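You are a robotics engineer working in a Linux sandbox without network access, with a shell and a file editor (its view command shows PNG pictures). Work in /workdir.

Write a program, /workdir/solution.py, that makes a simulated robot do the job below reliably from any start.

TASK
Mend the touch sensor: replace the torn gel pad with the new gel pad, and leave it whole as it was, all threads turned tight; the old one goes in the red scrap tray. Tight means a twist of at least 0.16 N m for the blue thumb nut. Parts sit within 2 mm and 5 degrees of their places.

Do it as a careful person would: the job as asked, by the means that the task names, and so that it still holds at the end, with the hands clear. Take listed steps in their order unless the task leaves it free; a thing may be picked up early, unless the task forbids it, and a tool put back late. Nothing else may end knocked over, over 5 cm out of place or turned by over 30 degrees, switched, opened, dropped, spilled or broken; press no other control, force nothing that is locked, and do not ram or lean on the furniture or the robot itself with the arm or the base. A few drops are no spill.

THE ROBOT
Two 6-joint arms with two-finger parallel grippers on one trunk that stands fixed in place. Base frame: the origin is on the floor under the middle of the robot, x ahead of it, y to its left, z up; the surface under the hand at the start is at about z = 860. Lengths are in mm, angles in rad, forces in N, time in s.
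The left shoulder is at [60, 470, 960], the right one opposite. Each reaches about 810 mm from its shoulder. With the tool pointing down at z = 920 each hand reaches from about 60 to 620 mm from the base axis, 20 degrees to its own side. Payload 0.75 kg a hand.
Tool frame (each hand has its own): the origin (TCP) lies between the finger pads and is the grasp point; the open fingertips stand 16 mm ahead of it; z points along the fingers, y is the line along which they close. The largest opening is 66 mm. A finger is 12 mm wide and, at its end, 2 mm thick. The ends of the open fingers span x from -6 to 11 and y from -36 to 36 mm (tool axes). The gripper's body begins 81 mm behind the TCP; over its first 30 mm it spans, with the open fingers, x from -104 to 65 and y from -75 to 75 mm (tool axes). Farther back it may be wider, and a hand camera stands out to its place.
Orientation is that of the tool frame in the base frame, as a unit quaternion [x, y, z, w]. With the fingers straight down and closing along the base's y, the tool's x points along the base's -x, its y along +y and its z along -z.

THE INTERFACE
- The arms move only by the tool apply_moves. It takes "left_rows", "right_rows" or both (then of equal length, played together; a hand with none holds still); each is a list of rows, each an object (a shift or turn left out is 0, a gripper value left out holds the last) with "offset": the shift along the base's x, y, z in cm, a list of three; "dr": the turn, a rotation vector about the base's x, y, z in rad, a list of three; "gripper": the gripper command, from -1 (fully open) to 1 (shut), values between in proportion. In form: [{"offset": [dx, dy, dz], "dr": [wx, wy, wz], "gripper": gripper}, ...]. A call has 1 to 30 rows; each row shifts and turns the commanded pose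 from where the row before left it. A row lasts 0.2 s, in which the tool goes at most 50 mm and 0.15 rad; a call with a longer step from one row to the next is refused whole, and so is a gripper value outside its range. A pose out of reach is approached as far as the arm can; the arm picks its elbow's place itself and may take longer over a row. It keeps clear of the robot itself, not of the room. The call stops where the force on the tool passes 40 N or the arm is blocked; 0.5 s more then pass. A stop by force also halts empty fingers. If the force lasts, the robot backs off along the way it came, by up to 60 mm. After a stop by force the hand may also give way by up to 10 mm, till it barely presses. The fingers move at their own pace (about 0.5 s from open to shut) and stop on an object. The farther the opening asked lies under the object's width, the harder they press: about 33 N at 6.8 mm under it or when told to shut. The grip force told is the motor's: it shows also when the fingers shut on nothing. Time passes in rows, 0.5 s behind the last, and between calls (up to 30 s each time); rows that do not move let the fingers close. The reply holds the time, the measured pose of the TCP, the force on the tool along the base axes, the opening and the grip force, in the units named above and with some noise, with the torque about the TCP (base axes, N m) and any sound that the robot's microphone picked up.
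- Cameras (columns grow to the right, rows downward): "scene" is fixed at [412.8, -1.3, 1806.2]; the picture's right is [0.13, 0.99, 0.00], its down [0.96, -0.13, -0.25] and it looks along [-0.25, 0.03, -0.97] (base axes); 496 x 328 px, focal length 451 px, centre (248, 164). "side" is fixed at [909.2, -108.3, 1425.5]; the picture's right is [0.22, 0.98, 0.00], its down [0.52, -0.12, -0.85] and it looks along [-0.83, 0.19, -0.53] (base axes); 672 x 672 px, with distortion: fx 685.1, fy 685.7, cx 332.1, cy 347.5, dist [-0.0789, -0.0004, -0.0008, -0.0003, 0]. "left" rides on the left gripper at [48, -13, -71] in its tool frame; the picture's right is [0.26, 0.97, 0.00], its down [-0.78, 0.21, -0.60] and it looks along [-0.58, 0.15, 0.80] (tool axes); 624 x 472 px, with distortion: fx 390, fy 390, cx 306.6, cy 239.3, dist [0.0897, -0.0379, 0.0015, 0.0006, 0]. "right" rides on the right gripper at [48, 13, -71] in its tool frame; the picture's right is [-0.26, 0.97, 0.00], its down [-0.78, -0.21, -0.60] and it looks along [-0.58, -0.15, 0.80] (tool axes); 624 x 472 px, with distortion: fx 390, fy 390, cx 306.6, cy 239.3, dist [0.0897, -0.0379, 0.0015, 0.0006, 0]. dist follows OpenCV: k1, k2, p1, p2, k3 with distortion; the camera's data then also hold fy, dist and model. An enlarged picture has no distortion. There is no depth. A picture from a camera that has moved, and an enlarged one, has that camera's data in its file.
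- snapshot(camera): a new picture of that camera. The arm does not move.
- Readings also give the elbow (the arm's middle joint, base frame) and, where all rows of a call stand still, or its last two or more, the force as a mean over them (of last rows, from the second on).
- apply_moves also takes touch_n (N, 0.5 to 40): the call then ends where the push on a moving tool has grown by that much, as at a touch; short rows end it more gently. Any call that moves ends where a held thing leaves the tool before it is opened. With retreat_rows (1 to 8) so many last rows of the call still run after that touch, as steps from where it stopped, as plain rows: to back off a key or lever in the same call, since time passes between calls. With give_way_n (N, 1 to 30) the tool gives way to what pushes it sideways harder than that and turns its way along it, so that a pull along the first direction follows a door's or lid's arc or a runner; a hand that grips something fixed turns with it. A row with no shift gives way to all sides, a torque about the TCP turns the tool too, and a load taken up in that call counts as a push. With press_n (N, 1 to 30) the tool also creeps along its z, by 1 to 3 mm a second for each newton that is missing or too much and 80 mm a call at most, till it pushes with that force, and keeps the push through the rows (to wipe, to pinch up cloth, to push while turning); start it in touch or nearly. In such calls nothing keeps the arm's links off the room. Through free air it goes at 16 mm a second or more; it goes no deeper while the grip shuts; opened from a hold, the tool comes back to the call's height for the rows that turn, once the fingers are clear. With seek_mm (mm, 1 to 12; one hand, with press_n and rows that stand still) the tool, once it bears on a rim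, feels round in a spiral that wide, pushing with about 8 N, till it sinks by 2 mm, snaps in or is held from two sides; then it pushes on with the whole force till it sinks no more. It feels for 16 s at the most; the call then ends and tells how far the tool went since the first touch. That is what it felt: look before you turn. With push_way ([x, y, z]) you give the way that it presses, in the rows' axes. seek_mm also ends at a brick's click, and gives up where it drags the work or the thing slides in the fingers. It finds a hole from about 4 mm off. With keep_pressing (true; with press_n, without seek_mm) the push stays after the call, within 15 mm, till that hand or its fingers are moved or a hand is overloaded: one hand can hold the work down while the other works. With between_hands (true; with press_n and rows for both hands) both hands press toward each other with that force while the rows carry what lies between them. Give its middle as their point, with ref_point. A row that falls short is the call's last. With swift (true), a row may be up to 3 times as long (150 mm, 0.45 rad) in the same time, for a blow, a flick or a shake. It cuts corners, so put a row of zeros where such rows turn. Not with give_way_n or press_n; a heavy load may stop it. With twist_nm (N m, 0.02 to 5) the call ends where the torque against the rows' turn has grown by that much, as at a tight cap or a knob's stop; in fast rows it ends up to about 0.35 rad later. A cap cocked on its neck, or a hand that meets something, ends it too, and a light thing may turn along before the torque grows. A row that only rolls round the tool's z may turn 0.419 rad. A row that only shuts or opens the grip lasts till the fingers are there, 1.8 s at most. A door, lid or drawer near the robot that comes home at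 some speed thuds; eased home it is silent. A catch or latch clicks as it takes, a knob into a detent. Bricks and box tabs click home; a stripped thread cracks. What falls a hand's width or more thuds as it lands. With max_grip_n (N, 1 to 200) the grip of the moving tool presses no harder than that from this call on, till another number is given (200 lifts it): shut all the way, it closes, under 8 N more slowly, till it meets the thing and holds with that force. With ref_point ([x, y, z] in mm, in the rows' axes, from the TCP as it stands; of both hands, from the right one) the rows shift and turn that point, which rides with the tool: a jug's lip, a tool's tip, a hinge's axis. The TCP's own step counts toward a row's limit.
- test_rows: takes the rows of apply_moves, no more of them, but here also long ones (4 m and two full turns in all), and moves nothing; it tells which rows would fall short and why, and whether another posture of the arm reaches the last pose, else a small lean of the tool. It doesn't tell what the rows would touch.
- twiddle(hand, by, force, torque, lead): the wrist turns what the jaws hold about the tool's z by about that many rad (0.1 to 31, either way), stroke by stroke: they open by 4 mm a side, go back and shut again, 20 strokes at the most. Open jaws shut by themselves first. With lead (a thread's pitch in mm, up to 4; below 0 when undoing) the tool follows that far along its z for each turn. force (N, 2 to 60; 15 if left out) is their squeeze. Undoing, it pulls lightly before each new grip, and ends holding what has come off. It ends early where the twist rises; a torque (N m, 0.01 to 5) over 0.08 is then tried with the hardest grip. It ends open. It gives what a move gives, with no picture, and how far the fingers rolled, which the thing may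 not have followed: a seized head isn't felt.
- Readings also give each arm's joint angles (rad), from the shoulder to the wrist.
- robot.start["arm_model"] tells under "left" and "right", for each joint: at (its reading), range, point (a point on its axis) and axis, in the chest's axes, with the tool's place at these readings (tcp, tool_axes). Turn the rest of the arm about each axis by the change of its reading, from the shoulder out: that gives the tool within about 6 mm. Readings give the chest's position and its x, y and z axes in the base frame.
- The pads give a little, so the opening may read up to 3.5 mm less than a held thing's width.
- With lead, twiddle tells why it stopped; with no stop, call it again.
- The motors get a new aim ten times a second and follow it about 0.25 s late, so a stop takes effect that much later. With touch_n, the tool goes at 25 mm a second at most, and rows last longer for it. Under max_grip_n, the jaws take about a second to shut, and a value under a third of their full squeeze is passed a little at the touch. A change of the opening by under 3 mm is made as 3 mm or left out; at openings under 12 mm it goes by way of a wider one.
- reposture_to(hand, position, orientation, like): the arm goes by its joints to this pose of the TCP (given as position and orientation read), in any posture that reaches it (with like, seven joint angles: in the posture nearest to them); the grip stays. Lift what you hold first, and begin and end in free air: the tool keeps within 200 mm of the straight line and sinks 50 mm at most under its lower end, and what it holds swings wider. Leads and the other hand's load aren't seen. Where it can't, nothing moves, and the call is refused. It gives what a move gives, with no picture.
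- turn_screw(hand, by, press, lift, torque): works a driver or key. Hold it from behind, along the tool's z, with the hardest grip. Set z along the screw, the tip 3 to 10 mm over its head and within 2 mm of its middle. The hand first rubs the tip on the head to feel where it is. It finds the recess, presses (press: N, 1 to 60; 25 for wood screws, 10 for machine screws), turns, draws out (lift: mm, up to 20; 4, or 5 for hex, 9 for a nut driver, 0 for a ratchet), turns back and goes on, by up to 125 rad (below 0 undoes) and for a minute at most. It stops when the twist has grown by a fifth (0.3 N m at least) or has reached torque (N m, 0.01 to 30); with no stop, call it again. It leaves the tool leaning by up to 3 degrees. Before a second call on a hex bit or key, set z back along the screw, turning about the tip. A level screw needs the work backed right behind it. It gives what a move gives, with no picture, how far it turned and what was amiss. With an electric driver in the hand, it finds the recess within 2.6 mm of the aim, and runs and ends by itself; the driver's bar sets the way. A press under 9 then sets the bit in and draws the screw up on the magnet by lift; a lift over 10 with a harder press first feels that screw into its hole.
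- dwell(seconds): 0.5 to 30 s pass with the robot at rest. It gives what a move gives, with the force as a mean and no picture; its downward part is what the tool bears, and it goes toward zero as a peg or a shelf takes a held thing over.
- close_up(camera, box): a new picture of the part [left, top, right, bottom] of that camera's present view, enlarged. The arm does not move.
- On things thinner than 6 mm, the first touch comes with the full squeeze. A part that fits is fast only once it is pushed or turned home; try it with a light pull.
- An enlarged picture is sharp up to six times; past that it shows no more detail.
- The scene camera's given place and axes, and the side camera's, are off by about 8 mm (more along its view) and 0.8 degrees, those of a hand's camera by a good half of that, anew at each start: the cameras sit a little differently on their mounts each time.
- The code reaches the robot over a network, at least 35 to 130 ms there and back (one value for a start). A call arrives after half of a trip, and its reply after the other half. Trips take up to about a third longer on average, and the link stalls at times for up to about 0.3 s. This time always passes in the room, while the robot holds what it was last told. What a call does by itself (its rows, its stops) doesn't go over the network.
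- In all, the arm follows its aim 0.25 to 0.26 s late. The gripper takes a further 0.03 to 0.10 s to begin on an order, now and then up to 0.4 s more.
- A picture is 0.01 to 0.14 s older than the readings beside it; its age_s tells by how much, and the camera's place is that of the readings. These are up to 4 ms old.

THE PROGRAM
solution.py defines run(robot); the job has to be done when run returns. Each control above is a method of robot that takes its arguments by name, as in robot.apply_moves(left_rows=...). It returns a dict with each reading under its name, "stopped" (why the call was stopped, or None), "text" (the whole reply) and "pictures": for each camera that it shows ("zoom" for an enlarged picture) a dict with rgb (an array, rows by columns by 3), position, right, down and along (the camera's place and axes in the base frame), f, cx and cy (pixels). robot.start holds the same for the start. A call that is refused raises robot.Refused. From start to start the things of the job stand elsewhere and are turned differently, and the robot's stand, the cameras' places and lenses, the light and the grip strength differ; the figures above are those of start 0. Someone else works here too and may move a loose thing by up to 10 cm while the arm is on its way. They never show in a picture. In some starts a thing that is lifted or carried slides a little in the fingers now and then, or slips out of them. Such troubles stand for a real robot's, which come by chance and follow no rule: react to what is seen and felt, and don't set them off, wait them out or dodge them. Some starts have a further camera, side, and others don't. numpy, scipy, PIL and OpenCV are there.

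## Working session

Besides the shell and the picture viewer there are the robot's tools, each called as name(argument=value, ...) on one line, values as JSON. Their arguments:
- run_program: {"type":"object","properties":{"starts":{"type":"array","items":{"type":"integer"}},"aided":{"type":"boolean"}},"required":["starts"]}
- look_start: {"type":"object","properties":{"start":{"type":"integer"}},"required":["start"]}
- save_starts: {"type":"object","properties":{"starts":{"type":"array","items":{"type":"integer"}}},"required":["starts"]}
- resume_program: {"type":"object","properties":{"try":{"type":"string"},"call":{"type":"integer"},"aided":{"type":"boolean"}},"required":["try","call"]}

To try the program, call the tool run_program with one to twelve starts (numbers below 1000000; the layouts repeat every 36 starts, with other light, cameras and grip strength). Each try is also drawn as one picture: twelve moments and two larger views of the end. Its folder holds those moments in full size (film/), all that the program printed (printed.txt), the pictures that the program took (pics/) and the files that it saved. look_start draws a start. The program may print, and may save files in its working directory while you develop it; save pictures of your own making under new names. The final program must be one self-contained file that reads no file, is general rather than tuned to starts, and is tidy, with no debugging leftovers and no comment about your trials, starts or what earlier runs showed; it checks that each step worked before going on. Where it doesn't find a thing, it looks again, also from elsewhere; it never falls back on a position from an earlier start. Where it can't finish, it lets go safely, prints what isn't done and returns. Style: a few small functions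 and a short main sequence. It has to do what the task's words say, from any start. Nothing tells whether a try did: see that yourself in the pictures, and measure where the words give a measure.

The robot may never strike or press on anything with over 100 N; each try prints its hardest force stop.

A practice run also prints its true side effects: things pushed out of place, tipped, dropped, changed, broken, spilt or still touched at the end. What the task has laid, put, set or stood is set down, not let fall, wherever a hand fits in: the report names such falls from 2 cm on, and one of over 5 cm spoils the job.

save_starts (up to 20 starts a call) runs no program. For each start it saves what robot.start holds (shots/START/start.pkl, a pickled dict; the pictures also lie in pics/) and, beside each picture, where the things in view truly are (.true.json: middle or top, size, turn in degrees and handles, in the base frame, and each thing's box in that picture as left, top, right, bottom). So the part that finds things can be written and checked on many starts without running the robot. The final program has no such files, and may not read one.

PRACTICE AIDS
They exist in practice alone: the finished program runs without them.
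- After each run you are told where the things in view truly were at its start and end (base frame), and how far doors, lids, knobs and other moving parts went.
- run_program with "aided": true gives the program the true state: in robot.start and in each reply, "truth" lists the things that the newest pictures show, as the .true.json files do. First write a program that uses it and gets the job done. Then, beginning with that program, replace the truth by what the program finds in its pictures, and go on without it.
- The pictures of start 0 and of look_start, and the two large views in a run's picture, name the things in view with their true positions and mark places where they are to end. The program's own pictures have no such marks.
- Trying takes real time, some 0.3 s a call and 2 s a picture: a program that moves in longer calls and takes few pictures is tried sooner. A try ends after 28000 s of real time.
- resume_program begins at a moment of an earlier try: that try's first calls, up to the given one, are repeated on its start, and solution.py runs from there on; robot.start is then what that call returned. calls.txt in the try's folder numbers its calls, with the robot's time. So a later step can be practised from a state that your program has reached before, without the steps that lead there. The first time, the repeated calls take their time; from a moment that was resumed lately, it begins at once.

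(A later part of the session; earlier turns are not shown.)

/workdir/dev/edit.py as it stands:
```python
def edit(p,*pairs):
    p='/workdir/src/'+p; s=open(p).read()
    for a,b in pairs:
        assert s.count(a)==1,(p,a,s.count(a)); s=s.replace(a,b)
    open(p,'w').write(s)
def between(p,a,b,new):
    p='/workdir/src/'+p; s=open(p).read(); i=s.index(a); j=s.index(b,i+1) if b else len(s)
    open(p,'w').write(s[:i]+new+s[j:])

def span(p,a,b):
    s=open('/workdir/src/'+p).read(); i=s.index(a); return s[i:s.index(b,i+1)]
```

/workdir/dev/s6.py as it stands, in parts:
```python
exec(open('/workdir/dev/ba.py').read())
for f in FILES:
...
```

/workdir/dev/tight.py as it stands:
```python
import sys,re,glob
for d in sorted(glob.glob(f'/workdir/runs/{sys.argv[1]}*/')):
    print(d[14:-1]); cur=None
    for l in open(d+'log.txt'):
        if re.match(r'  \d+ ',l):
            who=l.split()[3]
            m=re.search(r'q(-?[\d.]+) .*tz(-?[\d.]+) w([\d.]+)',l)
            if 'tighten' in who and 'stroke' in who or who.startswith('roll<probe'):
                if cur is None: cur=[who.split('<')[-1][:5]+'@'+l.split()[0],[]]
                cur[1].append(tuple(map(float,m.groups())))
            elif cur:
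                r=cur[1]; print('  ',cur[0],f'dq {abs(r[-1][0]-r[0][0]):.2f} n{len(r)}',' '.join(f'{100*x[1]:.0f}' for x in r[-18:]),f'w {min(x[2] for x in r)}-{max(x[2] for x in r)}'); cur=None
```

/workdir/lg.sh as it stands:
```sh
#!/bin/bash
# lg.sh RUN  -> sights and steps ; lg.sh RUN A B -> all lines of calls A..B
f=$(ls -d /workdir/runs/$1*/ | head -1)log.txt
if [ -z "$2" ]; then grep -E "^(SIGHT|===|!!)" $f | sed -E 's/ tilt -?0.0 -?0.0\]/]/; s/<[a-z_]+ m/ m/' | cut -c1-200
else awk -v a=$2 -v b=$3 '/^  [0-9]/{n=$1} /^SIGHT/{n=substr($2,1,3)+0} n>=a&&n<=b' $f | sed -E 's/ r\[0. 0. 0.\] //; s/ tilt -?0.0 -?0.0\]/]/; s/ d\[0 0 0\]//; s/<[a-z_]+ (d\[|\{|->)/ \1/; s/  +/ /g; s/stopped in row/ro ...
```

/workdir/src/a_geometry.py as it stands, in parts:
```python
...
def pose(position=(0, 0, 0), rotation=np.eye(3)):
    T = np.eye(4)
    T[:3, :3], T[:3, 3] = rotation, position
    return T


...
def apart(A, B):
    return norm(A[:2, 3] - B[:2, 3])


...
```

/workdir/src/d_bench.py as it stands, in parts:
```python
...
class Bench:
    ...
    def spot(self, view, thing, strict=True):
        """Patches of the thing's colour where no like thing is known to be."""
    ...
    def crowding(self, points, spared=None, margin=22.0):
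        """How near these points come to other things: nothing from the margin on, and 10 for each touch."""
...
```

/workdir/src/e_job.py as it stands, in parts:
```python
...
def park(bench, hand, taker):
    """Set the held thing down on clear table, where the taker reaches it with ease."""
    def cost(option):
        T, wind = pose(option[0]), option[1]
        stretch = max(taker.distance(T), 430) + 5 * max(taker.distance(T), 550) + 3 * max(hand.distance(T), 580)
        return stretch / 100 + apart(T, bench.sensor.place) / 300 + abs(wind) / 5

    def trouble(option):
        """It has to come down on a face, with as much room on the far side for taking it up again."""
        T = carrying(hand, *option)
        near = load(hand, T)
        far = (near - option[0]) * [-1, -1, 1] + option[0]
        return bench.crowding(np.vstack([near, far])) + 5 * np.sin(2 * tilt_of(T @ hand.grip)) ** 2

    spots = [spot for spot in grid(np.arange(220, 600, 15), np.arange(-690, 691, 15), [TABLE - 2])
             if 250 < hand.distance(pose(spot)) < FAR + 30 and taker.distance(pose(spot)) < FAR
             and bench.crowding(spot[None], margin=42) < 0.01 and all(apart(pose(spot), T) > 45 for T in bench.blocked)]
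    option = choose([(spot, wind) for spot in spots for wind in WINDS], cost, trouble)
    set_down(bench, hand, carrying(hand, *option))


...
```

```bash
cd /workdir && for f in runs/02[5-9]_*/log.txt runs/033_*/log.txt runs/03[7-9]_*/log.txt; do grep -E "left the tool" $f | grep -vE "start_nut|^!!" | sed -E "s#^ +#$(echo $f | cut -d/ -f2 | sed 's/_start/:/') #; s/ r\[0. 0. 0.\]//; s/ z\[.* w/ w/; s/ g[0-9.]+ / /; s/stopped in //; s/\((left|right) hand\).*//; s/  +/ /g; s/\[ /[/g; s/stops so far[^|]*\|//" | cut -c1-170; done
```

```text
025:39 265 t352 l move<travel<set_down d[80.9 122.5 -15.7] r[-1. -2.3 43.5] -> p[500.3 239.3 114.4] w0.0 heard: thud | row 7 
025:39 389 t508 l move<travel<set_down d[66.6 107.6 -2.8] r[5.2 -0.5 11.8] -> p[489.3 225.2 123.5] w0.0 heard: thud | row 5 
026:73 105 t135 l jaws<shut_on<comes_off d[0 0 0] {'max_grip_n': 200} -> p[350.1 75.9 102.2] w0.0 row 1 
026:79 675 t817 l move<rise<recover d[0. 0. 42.1] r[0.7 0.5 0.3] -> p[315.1 124.3 127.5] w0.0 row 3 
026:84 413 t504 l move<rise<travel d[0. 0. 104.] r[0.3 1. 0.3] -> p[378.3 336.3 85.3] w0.0 row 4 
026:96 349 t461 l move<travel<offer d[-40.9 -18.9 -10.8] r[-0.3 1.5 -4.5] -> p[442.6 163.2 116. ] w0.0 row 3 
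026:99 235 t321 l comes_off<undo<attempt d[0. 0. 25.] -> p[276.5 90.8 102.8] w15.0 row 9 
027:99 462 t622 l glide<offer<fit d[0.3 0. -4. ] -> p[272.8 53.8 94.6] w0.0 row 1 
028:118 249 t312 l move<travel<set_down d[-0.1 2.2 -100.7] -> p[264.4 166.4 51.8] w0.0 heard: thud | row 5 
028:121 363 t441 r move<rise<travel d[0. 0. 93.2] r[8.9 -5.4 -0.3] -> p[350.8 20. 39.5] w0.0 row 1 
028:121 466 t584 l move<travel<look_over d[-58.9 -206. -0.3] r[-0.8 -1.5 -28.6] -> p[384.7 186.8 137.4] w0.0 row 10 
028:131 893 t1049 l roll<stroke<tighten d[0. 0. 0.] r[-0.2 -0.2 -8.6] -> p[343.9 87.2 77.8] w0.0 row 3 
033:140 133 t168 l roll<stroke<undo d[0. 0. 0.] r[13.6 9.7 289.2] -> p[372.2 125. 84.4] w0.0 row 12 
033:147 87 t111 l roll<stroke<undo d[0. 0. 0.] r[-1.8 7.5 288.7] -> p[389. 65.5 83.8] w0.0 row 12 
033:147 141 t183 l move<travel<set_down d[-2.6 1.6 -100.8] -> p[321.3 215.2 43.5] w0.0 heard: thud | row 5 
033:147 472 t598 l move<rise<travel d[0. 0. 107.1] r[1.5 1. 0.4] -> p[422.8 266.2 97.3] w0.0 row 5 
037:182 375 t490 l move<rise<travel d[0. 0. 102.5] r[0.5 1.1 0.5] -> p[354.5 316.4 70.4] w0.0 row 3 
037:184 56 t86 l roll<stroke<undo d[0. 0. 0.] r[5.4 -9.9 288.3] -> p[396.2 61.3 82.5] w0.0 row 12 
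037:188 482 t654 r move<rise<travel d[0. 0. 24.9] r[-2.5 2.9 0.4] -> p[397.5 -129. 143.8] w0.0 row 3 
037:188 517 t698 r roll<travel<aside d[0. 0. 0.] r[4.3 0.5 -144.3] -> p[373.5 -43.2 135.8] w0.0 row 7 
037:192 247 t318 l move<rise<travel d[0. 0. 38.8] r[1. 1.7 0.2] -> p[446.8 154.6 140.3] w0.0 row 3 
039:258 283 t369 r move<travel<set_down d[-2.2 1.1 -107.1] -> p[338.7 -330.3 30.4] w0.0 row 5 
039:272 420 t525 l roll<travel<offer d[0. 0. 0.] r[0.3 -1.6 -93.3] -> p[321.7 126.2 141.9] w0.0 heard: thud, thud | row 4 
```

```bash
cd /workdir && cat > /tmp/e.py <<'EOF'
import sys; sys.path.insert(0,'/workdir/dev')
from edit import *
edit('e_job.py',
('''             and bench.crowding(spot[None], margin=42) < 0.01 and all(apart(pose(spot), T) > 45 for T in bench.blocked)]
''','''             and all(apart(pose(spot), T) > 45 for T in [bench.tray.place, *bench.blocked])
             and bench.crowding(spot[None], margin=42) < 0.01]
'''))
EOF
python3 /tmp/e.py && ./build.sh None None; python3 dev/tight.py 039 | awk '/^039/{printf "\n%s ",$1} /tight/{m=0; for(i=5;i<=NF&&$i!="w";i++) if($i+0>m)m=$i+0; printf "%s ",m}'; echo
```

```text
1355 solution.py

039_start244 24 22 42 35 
039_start258 23 24 36 38 
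039_start260 22 22 34 33 
039_start266 22 23 35 32 
039_start269 22 22 26 29 39 32 
039_start272 
039_start275 22 22 34 33 
039_start277 22 26 37 35 
039_start279 24 23 36 32 
039_start281 24 25 32 32 
039_start283 22 22 36 33 
039_start285 24 22 36 32 
```

run_program(starts=[288,289,291,293,295,297,298,300,301,304,306,310])

```text
start 288: the program ran to its end; ended at 1052 s after 822 calls; force stops 0; side effects: none; picture: runs/040_start288/film.png
truly, at the start (base frame, mm): sensor body middle [323.0, 59.0, 900.0], turned -112.0 degrees; gel pad middle [405.0, 241.0, 873.0], turned -85.0 degrees; bezel middle [323.0, 59.0, 930.0], turned -112.0 degrees; blue thumb nut middle [338.0, 99.0, 940.0], turned -112.0 degrees; blue thumb nut middle [307.0, 19.0, 940.0], turned -112.0 degrees; torn gel pad middle [323.0, 59.0, 923.0], turned -112.0 degrees; red scrap tray top [298.0, -195.0, 864.0], turned -63.0 degrees; scrap tray middle [298.0, -195.0, 873.0], turned -63.0 degrees; ink pad middle [540.0, 240.0, 866.0], turned -94.0 degrees; rubber stamp middle [540.0, 100.0, 899.0], turned -82.0 degrees; kitchen scale tare button middle [507.0, -142.0, 879.0], slid to -0.0 (shut 0.0, open 2.0); stapler arm middle [551.0, 430.0, 901.0], turned to -0.0 degrees (shut 0.0, open 9.0); stapler middle [550.0, 430.0, 876.0], turned -15.0 degrees; kitchen scale middle [595.0, -90.0, 869.0], turned -92.0 degrees; mug middle [700.0, 280.0, 907.0], turned 110.0 degrees; pen pot middle [695.0, 110.0, 909.0], turned -90.0 degrees
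truly, at the end (base frame, mm): sensor body middle [309.0, 75.0, 900.0], turned -111.0 degrees; gel pad middle [310.0, 75.0, 923.0], turned -111.0 degrees; bezel middle [310.0, 75.0, 930.0], turned -111.0 degrees; blue thumb nut middle [324.0, 115.0, 940.0], turned 162.0 degrees; blue thumb nut middle [294.0, 35.0, 940.0], turned 168.0 degrees; torn gel pad middle [303.0, -192.0, 877.0], turned -122.0 degrees; red scrap tray top [298.0, -195.0, 864.0], turned -63.0 degrees; spray trigger middle [493.0, -662.0, 1060.0], turned to -0.0 degrees (shut 0.0, open 17.0); spray head middle [493.0, -686.0, 988.0], turned -90.0 degrees; stapler arm middle [551.0, 430.0, 901.0], turned to -0.0 degrees (shut 0.0, open 9.0); spray bottle middle [493.0, -700.0, 959.0], turned -90.0 degrees; scrap tray middle [298.0, -195.0, 873.0], turned -63.0 degrees; stapler middle [550.0, 430.0, 876.0], turned -15.0 degrees; ink pad middle [540.0, 240.0, 866.0], turned -94.0 degrees
truly, parts that move: kitchen scale tare button slides from 0 (shut) to 2 (open) mm: -0 at the start, -0 to -0 on the way, -0 at the end; stapler arm turns from 0 (shut) to 9 (open) degrees: -0 at the start, -0 to -0 on the way, -0 at the end; spray trigger turns from 0 (shut) to 17 (open) degrees: -0 at the start, -0 to -0 on the way, -0 at the end; second drawer cabinet drawer slides from 0 (shut) to 395 (open) mm: 0 at the start, 0 to 0 on the way, 0 at the end; third drawer cabinet drawer slides from 0 (shut) to 395 (open) mm: 0 at the start, 0 to 0 on the way, 0 at the end
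Trouble: the nut has slid in the fingers
Trouble: the nut has slid in the fingers
The sensor is mended.

start 289: the program ran to its end; ended at 981 s after 732 calls; force stops 0; side effects: none; picture: runs/040_start289/film.png
truly, at the start (base frame, mm): sensor body middle [371.0, 105.0, 900.0], turned -125.0 degrees; gel pad middle [336.0, 316.0, 873.0], turned -151.0 degrees; bezel middle [371.0, 105.0, 930.0], turned -125.0 degrees; blue thumb nut middle [396.0, 140.0, 940.0], turned -125.0 degrees; blue thumb nut middle [346.0, 70.0, 940.0], turned -125.0 degrees; torn gel pad middle [371.0, 105.0, 923.0], turned -125.0 degrees; red scrap tray top [390.0, -60.0, 864.0], turned -56.0 degrees; scrap tray middle [390.0, -60.0, 873.0], turned -56.0 degrees; rubber stamp middle [590.0, 150.0, 899.0], turned -82.0 degrees; ink pad middle [590.0, 290.0, 866.0], turned -94.0 degrees; kitchen scale tare button middle [557.0, -92.0, 879.0], slid to -0.0 (shut 0.0, open 2.0); stapler arm middle [601.0, 480.0, 901.0], turned to -0.0 degrees (shut 0.0, open 9.0); stapler middle [600.0, 480.0, 876.0], turned -15.0 degrees; kitchen scale middle [645.0, -40.0, 869.0], turned -92.0 degrees
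truly, at the end (base frame, mm): sensor body middle [368.0, 107.0, 900.0], turned -123.0 degrees; gel pad middle [368.0, 107.0, 923.0], turned -123.0 degrees; bezel middle [369.0, 107.0, 930.0], turned -123.0 degrees; blue thumb nut middle [391.0, 144.0, 940.0], turned -160.0 degrees; blue thumb nut middle [345.0, 71.0, 940.0], turned 140.0 degrees; torn gel pad middle [388.0, -56.0, 877.0], turned -60.0 degrees; red scrap tray top [390.0, -60.0, 864.0], turned -56.0 degrees; spray trigger middle [543.0, -612.0, 1060.0], turned to -0.0 degrees (shut 0.0, open 17.0); spray head middle [543.0, -636.0, 988.0], turned -90.0 degrees; spray bottle middle [543.0, -650.0, 959.0], turned -90.0 degrees; stapler arm middle [601.0, 480.0, 901.0], turned to -0.0 degrees (shut 0.0, open 9.0); stapler middle [600.0, 480.0, 876.0], turned -15.0 degrees
truly, parts that move: kitchen scale tare button slides from 0 (shut) to 2 (open) mm: -0 at the start, -0 to -0 on the way, -0 at the end; stapler arm turns from 0 (shut) to 9 (open) degrees: -0 at the start, -0 to -0 on the way, -0 at the end; spray trigger turns from 0 (shut) to 17 (open) degrees: -0 at the start, -0 to -0 on the way, -0 at the end
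The sensor is mended.

start 291: the program ran to its end; ended at 1021 s after 803 calls; force stops 0; side effects: none; picture: runs/040_start291/film.png
truly, at the start (base frame, mm): sensor body middle [449.0, 93.0, 900.0], turned -117.0 degrees; gel pad middle [414.0, 250.0, 873.0], turned 38.0 degrees; bezel middle [449.0, 93.0, 930.0], turned -117.0 degrees; blue thumb nut middle [468.0, 131.0, 940.0], turned -117.0 degrees; blue thumb nut middle [430.0, 54.0, 940.0], turned -117.0 degrees; torn gel pad middle [449.0, 93.0, 923.0], turned -117.0 degrees; red scrap tray top [346.0, -80.0, 864.0], turned -111.0 degrees; scrap tray middle [346.0, -80.0, 873.0], turned -111.0 degrees; rubber stamp middle [590.0, 200.0, 899.0], turned -82.0 degrees; ink pad middle [590.0, 340.0, 866.0], turned -94.0 degrees; kitchen scale tare button middle [557.0, -42.0, 879.0], slid to -0.0 (shut 0.0, open 2.0); stapler arm middle [601.0, 530.0, 901.0], turned to -0.0 degrees (shut 0.0, open 9.0); stapler middle [600.0, 530.0, 876.0], turned -15.0 degrees; kitchen scale middle [645.0, 10.0, 869.0], turned -92.0 degrees
truly, at the end (base frame, mm): sensor body middle [439.0, 102.0, 900.0], turned -115.0 degrees; gel pad middle [439.0, 101.0, 923.0], turned 64.0 degrees; bezel middle [439.0, 102.0, 930.0], turned -115.0 degrees; blue thumb nut middle [457.0, 141.0, 940.0], turned -154.0 degrees; blue thumb nut middle [421.0, 63.0, 940.0], turned 161.0 degrees; torn gel pad middle [344.0, -78.0, 877.0], turned -56.0 degrees; red scrap tray top [346.0, -80.0, 864.0], turned -111.0 degrees; spray trigger middle [543.0, -562.0, 1060.0], turned to -0.0 degrees (shut 0.0, open 17.0); spray head middle [543.0, -586.0, 988.0], turned -90.0 degrees; spray bottle middle [543.0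, -600.0, 959.0], turned -90.0 degrees; ink pad middle [590.0, 340.0, 866.0], turned -94.0 degrees
truly, parts that move: kitchen scale tare button slides from 0 (shut) to 2 (open) mm: -0 at the start, -0 to -0 on the way, -0 at the end; stapler arm turns from 0 (shut) to 9 (open) degrees: -0 at the start, -0 to -0 on the way, -0 at the end; spray trigger turns from 0 (shut) to 17 (open) degrees: -0 at the start, -0 to -0 on the way, -0 at the end
Trouble: the bezel does not go in
The sensor is mended.

start 293: the program ran to its end; ended at 1188 s after 872 calls; force stops 0; side effects: none; picture: runs/040_start293/film.png
truly, at the start (base frame, mm): sensor body middle [415.0, 199.0, 900.0], turned -156.0 degrees; gel pad middle [514.0, 328.0, 873.0], turned 86.0 degrees; bezel middle [415.0, 199.0, 930.0], turned -156.0 degrees; blue thumb nut middle [454.0, 216.0, 940.0], turned -156.0 degrees; blue thumb nut middle [375.0, 182.0, 940.0], turned -156.0 degrees; torn gel pad middle [415.0, 199.0, 923.0], turned -156.0 degrees; red scrap tray top [504.0, -31.0, 864.0], turned -74.0 degrees; spray trigger middle [593.0, -612.0, 1060.0], turned to -0.0 degrees (shut 0.0, open 17.0); spray head middle [593.0, -636.0, 988.0], turned -90.0 degrees; spray bottle middle [593.0, -650.0, 959.0], turned -90.0 degrees
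truly, at the end (base frame, mm): sensor body middle [411.0, 198.0, 900.0], turned -153.0 degrees; gel pad middle [411.0, 198.0, 923.0], turned 27.0 degrees; bezel middle [411.0, 197.0, 930.0], turned -153.0 degrees; blue thumb nut middle [449.0, 218.0, 940.0], turned -40.0 degrees; blue thumb nut middle [373.0, 179.0, 940.0], turned 97.0 degrees; torn gel pad middle [506.0, -33.0, 877.0], turned -132.0 degrees; red scrap tray top [504.0, -31.0, 864.0], turned -74.0 degrees; spray trigger middle [593.0, -612.0, 1060.0], turned to -0.0 degrees (shut 0.0, open 17.0); spray head middle [593.0, -636.0, 988.0], turned -90.0 degrees; spray bottle middle [593.0, -650.0, 959.0], turned -90.0 degrees
truly, parts that move: spray trigger turns from 0 (shut) to 17 (open) degrees: -0 at the start, -0 to -0 on the way, -0 at the end; stapler arm turns from 0 (shut) to 9 (open) degrees: -0 at the start, -0 to -0 on the way, -0 at the end; kitchen scale tare button slides from 0 (shut) to 2 (open) mm: -0 at the start, -0 to -0 on the way, -0 at the end
Trouble: the new pad does not sit in its place
Trouble: the left hand stopped in row 1 (left hand): the held thing left the tool; the commanded pose is now the measured one
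Trouble: the nut is not seen in the fingers
The sensor is mended.

start 295: the program ran to its end; ended at 1115 s after 850 calls; force stops 0; side effects: none; picture: runs/040_start295/film.png
truly, at the start (base frame, mm): sensor body middle [389.0, 27.0, 900.0], turned -67.0 degrees; gel pad middle [412.0, 151.0, 873.0], turned 51.0 degrees; bezel middle [389.0, 27.0, 930.0], turned -67.0 degrees; blue thumb nut middle [372.0, 67.0, 940.0], turned -67.0 degrees; blue thumb nut middle [406.0, -12.0, 940.0], turned -67.0 degrees; torn gel pad middle [389.0, 27.0, 923.0], turned -67.0 degrees; red scrap tray top [294.0, -190.0, 864.0], turned -92.0 degrees; scrap tray middle [294.0, -190.0, 873.0], turned -92.0 degrees; kitchen scale tare button middle [507.0, -142.0, 879.0], slid to -0.0 (shut 0.0, open 2.0); rubber stamp middle [540.0, 100.0, 899.0], turned -82.0 degrees; ink pad middle [540.0, 240.0, 866.0], turned -94.0 degrees; kitchen scale middle [595.0, -90.0, 869.0], turned -92.0 degrees
truly, at the end (base frame, mm): sensor body middle [379.0, 31.0, 900.0], turned -62.0 degrees; gel pad middle [379.0, 30.0, 923.0], turned 117.0 degrees; bezel middle [379.0, 30.0, 930.0], turned -63.0 degrees; blue thumb nut middle [359.0, 69.0, 940.0], turned -86.0 degrees; blue thumb nut middle [399.0, -7.0, 940.0], turned -30.0 degrees; torn gel pad middle [290.0, -190.0, 877.0], turned -132.0 degrees; red scrap tray top [294.0, -190.0, 864.0], turned -92.0 degrees; spray trigger middle [493.0, -662.0, 1060.0], turned to -0.0 degrees (shut 0.0, open 17.0); spray head middle [493.0, -686.0, 988.0], turned -90.0 degrees; spray bottle middle [493.0, -700.0, 959.0], turned -90.0 degrees; scrap tray middle [294.0, -190.0, 873.0], turned -92.0 degrees; stapler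 middle [550.0, 430.0, 876.0], turned -15.0 degrees
truly, parts that move: kitchen scale tare button slides from 0 (shut) to 2 (open) mm: -0 at the start, -0 to -0 on the way, -0 at the end; stapler arm turns from 0 (shut) to 9 (open) degrees: -0 at the start, -0 to -0 on the way, -0 at the end; spray trigger turns from 0 (shut) to 17 (open) degrees: -0 at the start, -0 to -0 on the way, -0 at the end
Trouble: the bezel is not where it was
The sensor is mended.

start 297: the program ran to its end; ended at 971 s after 741 calls; force stops 0; side effects: none; picture: runs/040_start297/film.png
truly, at the start (base frame, mm): sensor body middle [310.0, 111.0, 900.0], turned -125.0 degrees; gel pad middle [343.0, 253.0, 873.0], turned 44.0 degrees; bezel middle [310.0, 111.0, 930.0], turned -125.0 degrees; blue thumb nut middle [335.0, 146.0, 940.0], turned -125.0 degrees; blue thumb nut middle [286.0, 76.0, 940.0], turned -125.0 degrees; torn gel pad middle [310.0, 111.0, 923.0], turned -125.0 degrees; red scrap tray top [290.0, -52.0, 864.0], turned -77.0 degrees; scrap tray middle [290.0, -52.0, 873.0], turned -77.0 degrees; kitchen scale tare button middle [507.0, -42.0, 879.0], slid to -0.0 (shut 0.0, open 2.0); rubber stamp middle [540.0, 200.0, 899.0], turned -82.0 degrees; ink pad middle [540.0, 340.0, 866.0], turned -94.0 degrees; kitchen scale middle [595.0, 10.0, 869.0], turned -92.0 degrees; stapler arm middle [551.0, 530.0, 901.0], turned to -0.0 degrees (shut 0.0, open 9.0); notepad middle [600.0, -220.0, 864.0], turned -87.0 degrees; stapler middle [550.0, 530.0, 876.0], turned -15.0 degrees; pen pot middle [695.0, 210.0, 909.0], turned -90.0 degrees
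truly, at the end (base frame, mm): sensor body middle [300.0, 122.0, 900.0], turned -130.0 degrees; gel pad middle [300.0, 122.0, 923.0], turned 50.0 degrees; bezel middle [300.0, 122.0, 930.0], turned -130.0 degrees; blue thumb nut middle [328.0, 155.0, 940.0], turned -158.0 degrees; blue thumb nut middle [273.0, 89.0, 940.0], turned 146.0 degrees; torn gel pad middle [287.0, -50.0, 877.0], turned -64.0 degrees; red scrap tray top [290.0, -52.0, 864.0], turned -77.0 degrees; spray trigger middle [493.0, -562.0, 1060.0], turned to -0.0 degrees (shut 0.0, open 17.0); spray head middle [493.0, -586.0, 988.0], turned -90.0 degrees; spray bottle middle [493.0, -600.0, 959.0], turned -90.0 degrees; stapler arm middle [551.0, 530.0, 901.0], turned to -0.0 degrees (shut 0.0, open 9.0); ink pad middle [540.0, 340.0, 866.0], turned -94.0 degrees; stapler middle [550.0, 530.0, 876.0], turned -15.0 degrees
truly, parts that move: kitchen scale tare button slides from 0 (shut) to 2 (open) mm: -0 at the start, -0 to -0 on the way, -0 at the end; stapler arm turns from 0 (shut) to 9 (open) degrees: -0 at the start, -0 to -0 on the way, -0 at the end; top drawer cabinet drawer slides from 0 (shut) to 395 (open) mm: 0 at the start, 0 to 0 on the way, 0 at the end; spray trigger turns from 0 (shut) to 17 (open) degrees: -0 at the start, -0 to -0 on the way, -0 at the end
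The sensor is mended.

start 298: the program ran to its end; ended at 1118 s after 841 calls; force stops 0; side effects: none; picture: runs/040_start298/film.png
truly, at the start (base frame, mm): sensor body middle [319.0, 4.0, 900.0], turned -120.0 degrees; gel pad middle [386.0, 151.0, 873.0], turned 28.0 degrees; bezel middle [319.0, 4.0, 930.0], turned -120.0 degrees; blue thumb nut middle [341.0, 41.0, 940.0], turned -120.0 degrees; blue thumb nut middle [298.0, -33.0, 940.0], turned -120.0 degrees; torn gel pad middle [319.0, 4.0, 923.0], turned -120.0 degrees; red scrap tray top [324.0, -174.0, 864.0], turned -119.0 degrees; scrap tray middle [324.0, -174.0, 873.0], turned -119.0 degrees; kitchen scale tare button middle [507.0, -142.0, 879.0], slid to -0.0 (shut 0.0, open 2.0); rubber stamp middle [540.0, 100.0, 899.0], turned -82.0 degrees; kitchen scale middle [595.0, -90.0, 869.0], turned -92.0 degrees; ink pad middle [540.0, 240.0, 866.0], turned -94.0 degrees; notepad middle [600.0, -320.0, 864.0], turned -87.0 degrees
truly, at the end (base frame, mm): sensor body middle [310.0, 12.0, 900.0], turned -117.0 degrees; gel pad middle [310.0, 12.0, 923.0], turned 63.0 degrees; bezel middle [311.0, 12.0, 930.0], turned 63.0 degrees; blue thumb nut middle [330.0, 50.0, 940.0], turned -148.0 degrees; blue thumb nut middle [290.0, -26.0, 940.0], turned -154.0 degrees; torn gel pad middle [316.0, -169.0, 877.0], turned -128.0 degrees; red scrap tray top [324.0, -174.0, 864.0], turned -119.0 degrees; spray trigger middle [493.0, -662.0, 1060.0], turned to -0.0 degrees (shut 0.0, open 17.0); stapler arm middle [551.0, 430.0, 901.0], turned to -0.0 degrees (shut 0.0, open 9.0); spray bottle middle [493.0, -700.0, 959.0], turned -90.0 degrees; stapler middle [550.0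, 430.0, 876.0], turned -15.0 degrees; scrap tray middle [324.0, -174.0, 873.0], turned -119.0 degrees; ink pad middle [540.0, 240.0, 866.0], turned -94.0 degrees
truly, parts that move: kitchen scale tare button slides from 0 (shut) to 2 (open) mm: -0 at the start, -0 to -0 on the way, -0 at the end; stapler arm turns from 0 (shut) to 9 (open) degrees: -0 at the start, -0 to -0 on the way, -0 at the end; spray trigger turns from 0 (shut) to 17 (open) degrees: -0 at the start, -0 to -0 on the way, -0 at the end
Trouble: the left hand stopped in row 5 (left hand): the held thing left the tool; the commanded pose is now the measured one
Trouble: the bezel does not sit in its place
The sensor is mended.

start 300: the program ran to its end; ended at 979 s after 712 calls; force stops 0; side effects: none; picture: runs/040_start300/film.png
truly, at the start (base frame, mm): sensor body middle [447.0, 162.0, 900.0], turned -98.0 degrees; gel pad middle [393.0, 307.0, 873.0], turned 132.0 degrees; bezel middle [447.0, 162.0, 930.0], turned -98.0 degrees; blue thumb nut middle [454.0, 205.0, 940.0], turned -98.0 degrees; blue thumb nut middle [441.0, 120.0, 940.0], turned -98.0 degrees; torn gel pad middle [447.0, 162.0, 923.0], turned -98.0 degrees; red scrap tray top [492.0, 14.0, 864.0], turned -95.0 degrees; spray trigger middle [593.0, -562.0, 1060.0], turned to -0.0 degrees (shut 0.0, open 17.0); spray head middle [593.0, -586.0, 988.0], turned -90.0 degrees; scrap tray middle [492.0, 14.0, 873.0], turned -95.0 degrees; rubber stamp middle [640.0, 200.0, 899.0], turned -82.0 degrees; ink pad middle [640.0, 340.0, 866.0], turned -94.0 degrees; spray bottle middle [593.0, -600.0, 959.0], turned -90.0 degrees
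truly, at the end (base frame, mm): sensor body middle [431.0, 171.0, 900.0], turned -99.0 degrees; gel pad middle [430.0, 171.0, 923.0], turned 81.0 degrees; bezel middle [430.0, 171.0, 930.0], turned -99.0 degrees; blue thumb nut middle [437.0, 213.0, 940.0], turned -157.0 degrees; blue thumb nut middle [424.0, 128.0, 940.0], turned -135.0 degrees; torn gel pad middle [488.0, 19.0, 877.0], turned 173.0 degrees; red scrap tray top [492.0, 14.0, 864.0], turned -95.0 degrees; spray trigger middle [593.0, -562.0, 1060.0], turned to -0.0 degrees (shut 0.0, open 17.0); spray head middle [593.0, -586.0, 988.0], turned -90.0 degrees; spray bottle middle [593.0, -600.0, 959.0], turned -90.0 degrees
truly, parts that move: spray trigger turns from 0 (shut) to 17 (open) degrees: -0 at the start, -0 to -0 on the way, -0 at the end; kitchen scale tare button slides from 0 (shut) to 2 (open) mm: -0 at the start, -0 to -0 on the way, -0 at the end; stapler arm turns from 0 (shut) to 9 (open) degrees: -0 at the start, -0 to -0 on the way, -0 at the end
Trouble: the new pad is not where it was
The sensor is mended.

start 301: the program ran to its end; ended at 1085 s after 826 calls; force stops 0; side effects: none; picture: runs/040_start301/film.png
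truly, at the start (base frame, mm): sensor body middle [468.0, 142.0, 900.0], turned -48.0 degrees; gel pad middle [481.0, 258.0, 873.0], turned 85.0 degrees; bezel middle [468.0, 142.0, 930.0], turned -48.0 degrees; blue thumb nut middle [439.0, 174.0, 940.0], turned -48.0 degrees; blue thumb nut middle [496.0, 110.0, 940.0], turned -48.0 degrees; torn gel pad middle [468.0, 142.0, 923.0], turned -48.0 degrees; red scrap tray top [419.0, -88.0, 864.0], turned 6.0 degrees; scrap tray middle [419.0, -88.0, 873.0], turned 6.0 degrees; stapler arm middle [651.0, 430.0, 901.0], turned to -0.0 degrees (shut 0.0, open 9.0); stapler middle [650.0, 430.0, 876.0], turned -15.0 degrees; ink pad middle [640.0, 240.0, 866.0], turned -94.0 degrees; kitchen scale tare button middle [607.0, -142.0, 879.0], slid to -0.0 (shut 0.0, open 2.0); rubber stamp middle [640.0, 100.0, 899.0], turned -82.0 degrees; mug middle [800.0, 280.0, 907.0], turned 110.0 degrees
truly, at the end (base frame, mm): sensor body middle [462.0, 145.0, 900.0], turned -44.0 degrees; gel pad middle [463.0, 145.0, 923.0], turned 136.0 degrees; bezel middle [463.0, 145.0, 930.0], turned -44.0 degrees; blue thumb nut middle [431.0, 174.0, 940.0], turned -73.0 degrees; blue thumb nut middle [494.0, 115.0, 940.0], turned -54.0 degrees; torn gel pad middle [419.0, -92.0, 877.0], turned -135.0 degrees; red scrap tray top [419.0, -89.0, 864.0], turned 6.0 degrees; spray head middle [593.0, -686.0, 988.0], turned -90.0 degrees; spray bottle middle [593.0, -700.0, 959.0], turned -90.0 degrees
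truly, parts that move: stapler arm turns from 0 (shut) to 9 (open) degrees: -0 at the start, -0 to -0 on the way, -0 at the end; kitchen scale tare button slides from 0 (shut) to 2 (open) mm: -0 at the start, -0 to -0 on the way, -0 at the end
Trouble: the left hand stopped in row 5 (left hand): the held thing left the tool; the commanded pose is now the measured one
The sensor is mended.

start 304: the program ran to its end; ended at 1354 s after 1132 calls; force stops 1, the hardest at 40 N; side effects: none; picture: runs/040_start304/film.png
truly, at the start (base frame, mm): sensor body middle [429.0, 95.0, 900.0], turned -28.0 degrees; gel pad middle [484.0, 238.0, 873.0], turned -79.0 degrees; bezel middle [429.0, 95.0, 930.0], turned -28.0 degrees; blue thumb nut middle [391.0, 116.0, 940.0], turned -28.0 degrees; blue thumb nut middle [467.0, 75.0, 940.0], turned -28.0 degrees; torn gel pad middle [429.0, 95.0, 923.0], turned -28.0 degrees; red scrap tray top [411.0, -77.0, 864.0], turned -77.0 degrees; scrap tray middle [411.0, -77.0, 873.0], turned -77.0 degrees; ink pad middle [590.0, 290.0, 866.0], turned -94.0 degrees; stapler arm middle [601.0, 480.0, 901.0], turned to -0.0 degrees (shut 0.0, open 9.0); rubber stamp middle [590.0, 150.0, 899.0], turned -82.0 degrees; stapler middle [600.0, 480.0, 876.0], turned -15.0 degrees; kitchen scale tare button middle [557.0, -92.0, 879.0], slid to -0.0 (shut 0.0, open 2.0); mug middle [750.0, 330.0, 907.0], turned 110.0 degrees; kitchen scale middle [645.0, -40.0, 869.0], turned -92.0 degrees; pen pot middle [745.0, 160.0, 909.0], turned -90.0 degrees
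truly, at the end (base frame, mm): sensor body middle [414.0, 94.0, 900.0], turned -34.0 degrees; gel pad middle [414.0, 95.0, 923.0], turned -34.0 degrees; bezel middle [414.0, 95.0, 930.0], turned -34.0 degrees; blue thumb nut middle [378.0, 118.0, 940.0], turned -16.0 degrees; blue thumb nut middle [450.0, 70.0, 940.0], turned -100.0 degrees; torn gel pad middle [408.0, -77.0, 877.0], turned 48.0 degrees; red scrap tray top [411.0, -77.0, 864.0], turned -77.0 degrees; spray trigger middle [543.0, -612.0, 1060.0], turned to -0.0 degrees (shut 0.0, open 17.0); spray head middle [543.0, -636.0, 988.0], turned -90.0 degrees; spray bottle middle [543.0, -650.0, 959.0], turned -90.0 degrees; stapler arm middle [601.0, 480.0, 901.0], turned to -0.0 degrees (shut 0.0, open 9.0); stapler middle [600.0, 480.0, 876.0], turned -15.0 degrees
truly, parts that move: stapler arm turns from 0 (shut) to 9 (open) degrees: -0 at the start, -0 to -0 on the way, -0 at the end; kitchen scale tare button slides from 0 (shut) to 2 (open) mm: -0 at the start, -0 to -0 on the way, -0 at the end; spray trigger turns from 0 (shut) to 17 (open) degrees: -0 at the start, -0 to -0 on the way, -0 at the end
Trouble: the nut is not where it was
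Trouble: the left hand stopped in row 5 (left hand): the force on the tool passed its limit at 40 N (the readings are from after the stop); the commanded pose is now the measured one
Trouble: the nut does not come tight
Trouble: the nut does not come tight
The sensor is mended.

start 306: the program ran to its end; ended at 1077 s after 852 calls; force stops 0; side effects: none; picture: runs/040_start306/film.png
truly, at the start (base frame, mm): sensor body middle [308.0, 11.0, 900.0], turned -62.0 degrees; gel pad middle [370.0, 146.0, 873.0], turned 148.0 degrees; bezel middle [308.0, 11.0, 930.0], turned -62.0 degrees; blue thumb nut middle [288.0, 49.0, 940.0], turned -62.0 degrees; blue thumb nut middle [328.0, -27.0, 940.0], turned -62.0 degrees; torn gel pad middle [308.0, 11.0, 923.0], turned -62.0 degrees; red scrap tray top [297.0, -206.0, 864.0], turned -93.0 degrees; scrap tray middle [297.0, -206.0, 873.0], turned -93.0 degrees; kitchen scale tare button middle [507.0, -142.0, 879.0], slid to -0.0 (shut 0.0, open 2.0); rubber stamp middle [540.0, 100.0, 899.0], turned -82.0 degrees; ink pad middle [540.0, 240.0, 866.0], turned -94.0 degrees; kitchen scale middle [595.0, -90.0, 869.0], turned -92.0 degrees
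truly, at the end (base frame, mm): sensor body middle [298.0, 10.0, 900.0], turned -61.0 degrees; gel pad middle [298.0, 11.0, 923.0], turned 119.0 degrees; bezel middle [298.0, 11.0, 930.0], turned -61.0 degrees; blue thumb nut middle [277.0, 48.0, 940.0], turned 10.0 degrees; blue thumb nut middle [319.0, -27.0, 940.0], turned 160.0 degrees; torn gel pad middle [295.0, -204.0, 877.0], turned -131.0 degrees; red scrap tray top [297.0, -206.0, 864.0], turned -93.0 degrees; spray trigger middle [493.0, -662.0, 1060.0], turned to -0.0 degrees (shut 0.0, open 17.0); spray bottle middle [493.0, -700.0, 959.0], turned -90.0 degrees; scrap tray middle [297.0, -206.0, 873.0], turned -93.0 degrees
truly, parts that move: kitchen scale tare button slides from 0 (shut) to 2 (open) mm: -0 at the start, -0 to -0 on the way, -0 at the end; stapler arm turns from 0 (shut) to 9 (open) degrees: -0 at the start, -0 to -0 on the way, -0 at the end; spray trigger turns from 0 (shut) to 17 (open) degrees: -0 at the start, -0 to -0 on the way, -0 at the end
The sensor is mended.

start 310: the program ran to its end; ended at 1095 s after 811 calls; force stops 0; side effects: none; picture: runs/040_start310/film.png
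truly, at the start (base frame, mm): sensor body middle [382.0, 84.0, 900.0], turned -62.0 degrees; gel pad middle [322.0, 195.0, 873.0], turned -91.0 degrees; bezel middle [382.0, 84.0, 930.0], turned -62.0 degrees; blue thumb nut middle [362.0, 122.0, 940.0], turned -62.0 degrees; blue thumb nut middle [403.0, 46.0, 940.0], turned -62.0 degrees; torn gel pad middle [382.0, 84.0, 923.0], turned -62.0 degrees; red scrap tray top [385.0, -157.0, 864.0], turned -130.0 degrees; scrap tray middle [385.0, -157.0, 873.0], turned -130.0 degrees; rubber stamp middle [540.0, 150.0, 899.0], turned -82.0 degrees; ink pad middle [540.0, 290.0, 866.0], turned -94.0 degrees; kitchen scale tare button middle [507.0, -92.0, 879.0], slid to -0.0 (shut 0.0, open 2.0); stapler arm middle [551.0, 480.0, 901.0], turned to -0.0 degrees (shut 0.0, open 9.0); kitchen scale middle [595.0, -40.0, 869.0], turned -92.0 degrees; stapler middle [550.0, 480.0, 876.0], turned -15.0 degrees; pen pot middle [695.0, 160.0, 909.0], turned -90.0 degrees; mug middle [700.0, 330.0, 907.0], turned 110.0 degrees
truly, at the end (base frame, mm): sensor body middle [372.0, 84.0, 900.0], turned -55.0 degrees; gel pad middle [372.0, 83.0, 923.0], turned -55.0 degrees; bezel middle [373.0, 83.0, 930.0], turned -55.0 degrees; blue thumb nut middle [347.0, 119.0, 940.0], turned -69.0 degrees; blue thumb nut middle [397.0, 48.0, 940.0], turned -48.0 degrees; torn gel pad middle [381.0, -157.0, 877.0], turned -133.0 degrees; red scrap tray top [385.0, -157.0, 864.0], turned -130.0 degrees; spray trigger middle [493.0, -612.0, 1060.0], turned to -0.0 degrees (shut 0.0, open 17.0); spray head middle [493.0, -636.0, 988.0], turned -90.0 degrees; spray bottle middle [493.0, -650.0, 959.0], turned -90.0 degrees; stapler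 arm middle [551.0, 480.0, 901.0], turned to -0.0 degrees (shut 0.0, open 9.0); stapler middle [550.0, 480.0, 876.0], turned -15.0 degrees; ink pad middle [540.0, 290.0, 866.0], turned -94.0 degrees; scrap tray middle [385.0, -157.0, 873.0], turned -130.0 degrees
truly, parts that move: kitchen scale tare button slides from 0 (shut) to 2 (open) mm: -0 at the start, -0 to -0 on the way, -0 at the end; stapler arm turns from 0 (shut) to 9 (open) degrees: -0 at the start, -0 to -0 on the way, -0 at the end; top drawer cabinet drawer slides from 0 (shut) to 395 (open) mm: 0 at the start, 0 to 0 on the way, 0 at the end; spray trigger turns from 0 (shut) to 17 (open) degrees: -0 at the start, -0 to -0 on the way, -0 at the end
The sensor is mended.
```

```bash
cd /workdir; python3 dev/tight.py 040_start304 2>/dev/null | cut -c1-200; grep -nE "^(=== STEP [78]|!! T)" runs/040_start304/log.txt | cut -c1-120; n=$(grep -B1 "force on the tool passed" runs/040_start304/log.txt | grep -E "^  [0-9]" | tail -1 | awk '{print $1}'); echo $n; ./lg.sh 040_start304 $((n-16)) $((n+22)) 175
```

```text
040_start304
   tight@711 dq 2.42 n14 3 6 3 1 2 2 4 3 3 3 1 3 6 1 w 19.7-19.8
   tight@737 dq 2.49 n14 1 2 2 4 1 7 3 -2 -2 0 2 2 4 6 w 19.8-21.0
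   tight@762 dq 2.52 n15 4 2 2 5 5 6 1 5 5 4 2 -1 3 8 0 w 21.1-21.3
   tight@791 dq 2.57 n15 3 7 3 2 5 4 4 2 1 0 2 6 5 1 3 w 19.7-19.8
   tight@818 dq 2.44 n14 3 5 3 4 3 5 4 2 3 2 2 1 3 5 w 20.6-21.1
   tight@849 dq 2.57 n15 8 5 2 3 4 4 5 1 -1 0 0 4 4 0 4 w 19.7-19.8
   tight@874 dq 2.43 n14 4 1 3 6 3 6 -1 2 2 4 4 0 2 5 w 21.1-21.3
   tight@898 dq 2.43 n14 5 3 2 2 5 2 0 2 3 2 4 6 4 3 w 19.7-19.8
   tight@922 dq 2.47 n15 3 6 3 6 3 3 5 6 3 6 5 -1 -1 6 3 w 19.8-20.2
   tight@948 dq 2.53 n15 7 4 5 4 4 4 0 3 5 4 1 3 4 2 3 w 21.1-21.3
   tight@980 dq 2.57 n15 3 8 5 3 5 2 5 2 3 2 2 3 2 4 4 w 19.7-19.8
   tight@1006 dq 2.48 n15 4 5 4 5 5 2 5 5 0 4 2 4 6 5 8 w 21.1-21.1
   tight@1033 dq 1.47 n17 3 12 9 10 11 11 12 13 11 13 16 17 19 18 20 20 26 w 19.7-19.8
   tight@1061 dq 0.36 n7 15 17 21 17 17 17 23 w 19.8-19.8
   tight@1078 dq 0.00 n1 36 w 19.8-19.8
   tight@1094 dq 0.85 n10 25 30 25 22 5 15 24 29 31 33 w 19.8-21.3
465:=== STEP 7 screw the nuts on tight (call 461)
476:!! Trouble: the nut is not where it was
579:!! Trouble: the left hand stopped in row 5 (left hand): the force on the tool passed its limit at 40 N (the readings
838:!! Trouble: the nut does not come tight
968:!! Trouble: the nut does not come tight
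1114:=== STEP 8 put the sensor back (call 1107)
1139:!! The sensor is mended.
572
 556 t693 l glide<offer d[ 0.1 1.5 -6.7] -> p[316.5 122.3 106.3] z[-2. -1.9] q2.10 f[ 3.4 -4.4 0.5] tz0.00 w19.7 g32.5 
 557 t694 l glide<offer d[-0.8 -0.6 -4. ] -> p[316.7 122.2 104.1] z[-1.9 -2.1] q2.10 f[ 3.3 -3.6 0.5] tz-0.04 w19.7 g33.4 
 558 t694 l glide<offer d[-1. -0.6 -2.6] -> p[316.1 121.9 101.7] z[-1.8 -2.2] q2.10 f[ 2.3 -3.5 0.4] tz-0.02 w19.7 g32.7 
 559 t695 l glide<offer d[-0.6 -0.4 -0.4] -> p[316. 121.7 101.6] z[-1.8 -2.2] q2.10 f[ 2.2 -2.4 0.4] tz-0.01 w19.7 g32.8 
 560 t696 l glide<offer d[-0.5 -0.2 -0.1] -> p[313.9 120.5 100.9] z[-1.8 -2.2] q2.10 f[ 2.3 -3.1 0.6] tz-0.05 w19.7 g33.2 
 561 t697 l glide<offer d[1. 0.6 0. ] -> p[313.8 121. 100.3] z[-1.9 -2.1] q2.10 f[ 1.7 -2.9 0.9] tz0.01 w19.7 g33.2 
 562 t697 l glide<offer d[1. 0.3 0. ] -> p[313.8 121.4 99.4] z[-1.9 -2.1] q2.10 f[ 1.9 -2.1 0.2] tz-0.02 w19.7 g32.9 
 563 t698 l glide<offer d[1. 0. 0.] -> p[314. 121.6 99.5] z[-1.9 -2.1] q2.10 f[ 1.2 -0.8 0.4] tz-0.02 w19.7 g33.0 
 564 t699 l glide<offer d[ 0.9 -0.1 0. ] -> p[314.4 121.8 99.6] z[-1.9 -2.1] q2.10 f[-0.7 -0.2 -1.2] tz0.00 w19.7 g32.5 
 565 t700 l glide<offer d[ 0.6 -0.3 0. ] -> p[314.8 121.8 99.8] z[-1.8 -2.2] q2.10 f[-3.1 2.6 -0.9] tz-0.02 w19.7 g33.2 
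 566 t701 l glide<offer d[ 0.3 -0.3 0. ] -> p[315.7 121.7 100.5] z[-1.8 -2.3] q2.10 f[-1.8 3.1 -1.2] tz-0.01 w19.7 g33.0 
SIGHT 567_sensor offer<start_nut<screw_on m [0.99, 0.84] [355.6 106.0 1.4 yaw 158.3] moved [ 0.7 -0.6 0. ] skew [ 1.1 1.8 -0. ] grip [-1.1 -0. 21.8] tilt [0.3 0.3]
 568 t703 l offer<start_nut d[0. 0. 0.] r[0. 0. 0.2] -> p[316. 121.4 100.8] z[-1.8 -2.3] q2.10 f[-1.2 0.2 -0.6] tz-0.06 w19.7 g33.0 
 569 t704 l glide<offer d[-0.1 -0.3 -4.3] -> p[317.2 119.8 101. ] z[-1.4 -2.8] q2.10 f[-0.5 0.6 1.7] tz0.00 w19.7 g33.4 
 570 t705 l glide<offer d[-0.9 0.8 -4.4] -> p[317.3 119.9 96.5] z[-1.2 -2.9] q2.10 f[ 0.9 -1.3 1.5] tz-0.03 w19.7 g32.5 
 571 t706 l glide<offer d[-1. 0.8 -0.8] -> p[315.9 121.4 93.4] z[-1.5 -2.7] q2.10 f[ 1.6 -1. 0.6] tz-0.04 w19.7 g32.5 
 572 t707 l touch_down<start_nut d[ 0. 0. -24.2]{'touch_n': 5} -> p[316.3 120.7 89.4] z[-1.1 -3. ] q2.10 f[ 0.2 0.1 -0.6] tz0.03 w19.7 g33.2 stops so far: 1, the hardest at 40
!! Trouble: the left hand row 5 the force on the tool passed its limit at 40 N (the readings are from after the stop); the commanded pose is now the measured one
 574 t710 l move<rise d[ 0. 0. 41.6] -> p[317.1 120.6 122.6] z[-1.9 -2.1] q2.11 f[ 0. -1.1 -2.5] tz0.02 w19.7 g32.8 stops so far: 1, the hardest at 40 N
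 576 t713 l roll<travel d[0. 0. 0.] r[ -3.7 -9.7 -186. ] -> p[316. 122.1 132.7] z[-2.3 -1.5] q-1.13 f[-3.1 3.3 -2.3] tz-0.01 w19.7 g33.1 stops so far: 1, the hardest at 40 N
 577 t714 l move<travel d[81.3 -5.7 2.3] r[ 1. -1.3 6.1] -> p[396. 114.1 133.8] z[-1. -0.4] q-1.14 f[-4.4 4.6 -3.2] tz-0.01 w19.7 g32.6 stops so far: 1, the hardest at 40 N
SIGHT 578_sensor look_over<offer<start_nut m [1.0, 0.87] [356.6 99.9 2.4 yaw 158.6] moved [ 1.1 -6.2 1. ] skew [ 0.2 0.9 -0. ] grip [-0.7 -0. 21.7] tilt [0. 0.1]
 579 t717 l roll<travel d[0. 0. 0.] r[ -1.1 6.7 188. ] -> p[399.8 113.7 123. ] z[-0.5 -1.4] q2.13 f[ 5.9 -5.6 0.8] tz-0.01 w19.7 g32.9 stops so far: 1, the hardest at 40 N
 580 t719 l move<travel d[-83.5 1.2 -5.9] r[ 1.2 -0.1 -7.8] -> p[315.4 115.4 120.3] z[-0.6 0. ] q2.14 f[ 4.3 -4.9 0.6] tz-0.03 w19.7 g33.0 stops so far: 1, the hardest at 40 N
SIGHT 581_sensor offer<start_nut<screw_on m [0.99, 0.68] [356.2 105.7 2.7 yaw 158.7] moved [-0.4 5.8 0.3] skew [ 1.8 0.9 -0. ] grip [-0.8 0.1 23.4] tilt [-0.9 -0.2]
 582 t720 l offer<start_nut d[0. 0. 0.] r[ 0. 0. -0.2] -> p[315.3 115.5 120.4] z[-0.6 0. ] q2.14 f[ 1.2 -2.2 -1. ] tz-0.01 w19.7 g33.3 stops so far: 1, the hardest at 40 N
 583 t721 l glide<offer d[ 0.4 3.1 -8.2] -> p[315.4 117.2 113.6] z[-0.4 -0.2] q2.14 f[ 3.8 -4.5 0.9] tz0.00 w19.7 g33.2 stops so far: 1, the hardest at 40 N
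 584 t722 l glide<offer d[ 0.3 1.9 -4.8] -> p[315. 119.5 109.3] z[-0.4 -0.2] q2.14 f[ 3. -5.1 1.2] tz-0.03 w19.7 g33.5 stops so far: 1, the hardest at 40 N
 585 t723 l glide<offer d[ 0.6 0.3 -4. ] -> p[315.9 120.2 106.8] z[-0.3 -0.4] q2.14 f[ 2.9 -4.1 0.1] tz0.00 w19.7 g32.8 stops so far: 1, the hardest at 40 N
 586 t724 l glide<offer d[ 0. -0.2 -2.7] -> p[315.8 120.5 104.6] z[-0.3 -0.4] q2.14 f[ 2.7 -5.1 1.1] tz0.00 w19.7 g32.7 stops so far: 1, the hardest at 40 N
 587 t724 l glide<offer d[ 0. -0.4 -0.5] -> p[316. 120.2 104.6] z[-0.2 -0.4] q2.14 f[ 3.8 -3.8 0.3] tz-0.01 w19.7 g32.8 stops so far: 1, the hardest at 40 N
SIGHT 588_sensor offer<start_nut<screw_on m [1.0, 0.72] [356.7 105.4 2.8 yaw 158.6] moved [ 0.4 -0.2 0.1] skew [ 1.8 0.9 -0. ] grip [-0.6 0.1 23.2] tilt [-1.3 -0.3]
 589 t727 l offer<start_nut d[0. 0. 0.] r[0. 0. 0.1] -> p[315.9 120.3 104.6] z[-0.2 -0.4] q2.14 f[ 2.5 -4.1 0. ] tz0.01 w19.7 g33.1 stops so far: 1, the hardest at 40 N
 590 t728 l glide<offer d[ 0.2 -0.2 -4.8] -> p[316.3 119.3 103.1] z[ 0.1 -0.8] q2.14 f[ 1.8 -2.9 1.1] tz0.00 w19.7 g32.7 stops so far: 1, the hardest at 40 N
 591 t728 l glide<offer d[-0.1 0.5 -4. ] -> p[315.7 120.5 97.7] z[-0. -0.6] q2.13 f[ 2.2 -3.2 1.1] tz-0.02 w19.7 g33.2 stops so far: 1, the hardest at 40 N
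 592 t729 l glide<offer d[ 0.4 -0.4 -2.7] -> p[315.8 120.5 96.7] z[-0.1 -0.7] q2.13 f[ 2.3 -1.9 1.4] tz0.02 w19.7 g33.0 stops so far: 1, the hardest at 40 N
 593 t730 l glide<offer d[ 0.3 -0.4 -1.7] -> p[316.5 119.9 96.5] z[ 0.1 -0.9] q2.13 f[ 1.6 -1.9 1.4] tz-0.03 w19.7 g32.8 stops so far: 1, the hardest at 40 N
 594 t732 l touch_down<start_nut d[ 0. 0. -24.5]{'touch_n': 5} -> p[315.6 120.3 89.3] z[ 0.3 -1.2] q2.13 f[-2. 2.6 -2.9] tz-0.03 w19.7 g32.7 stops so far: 1, the hardest at 40
```

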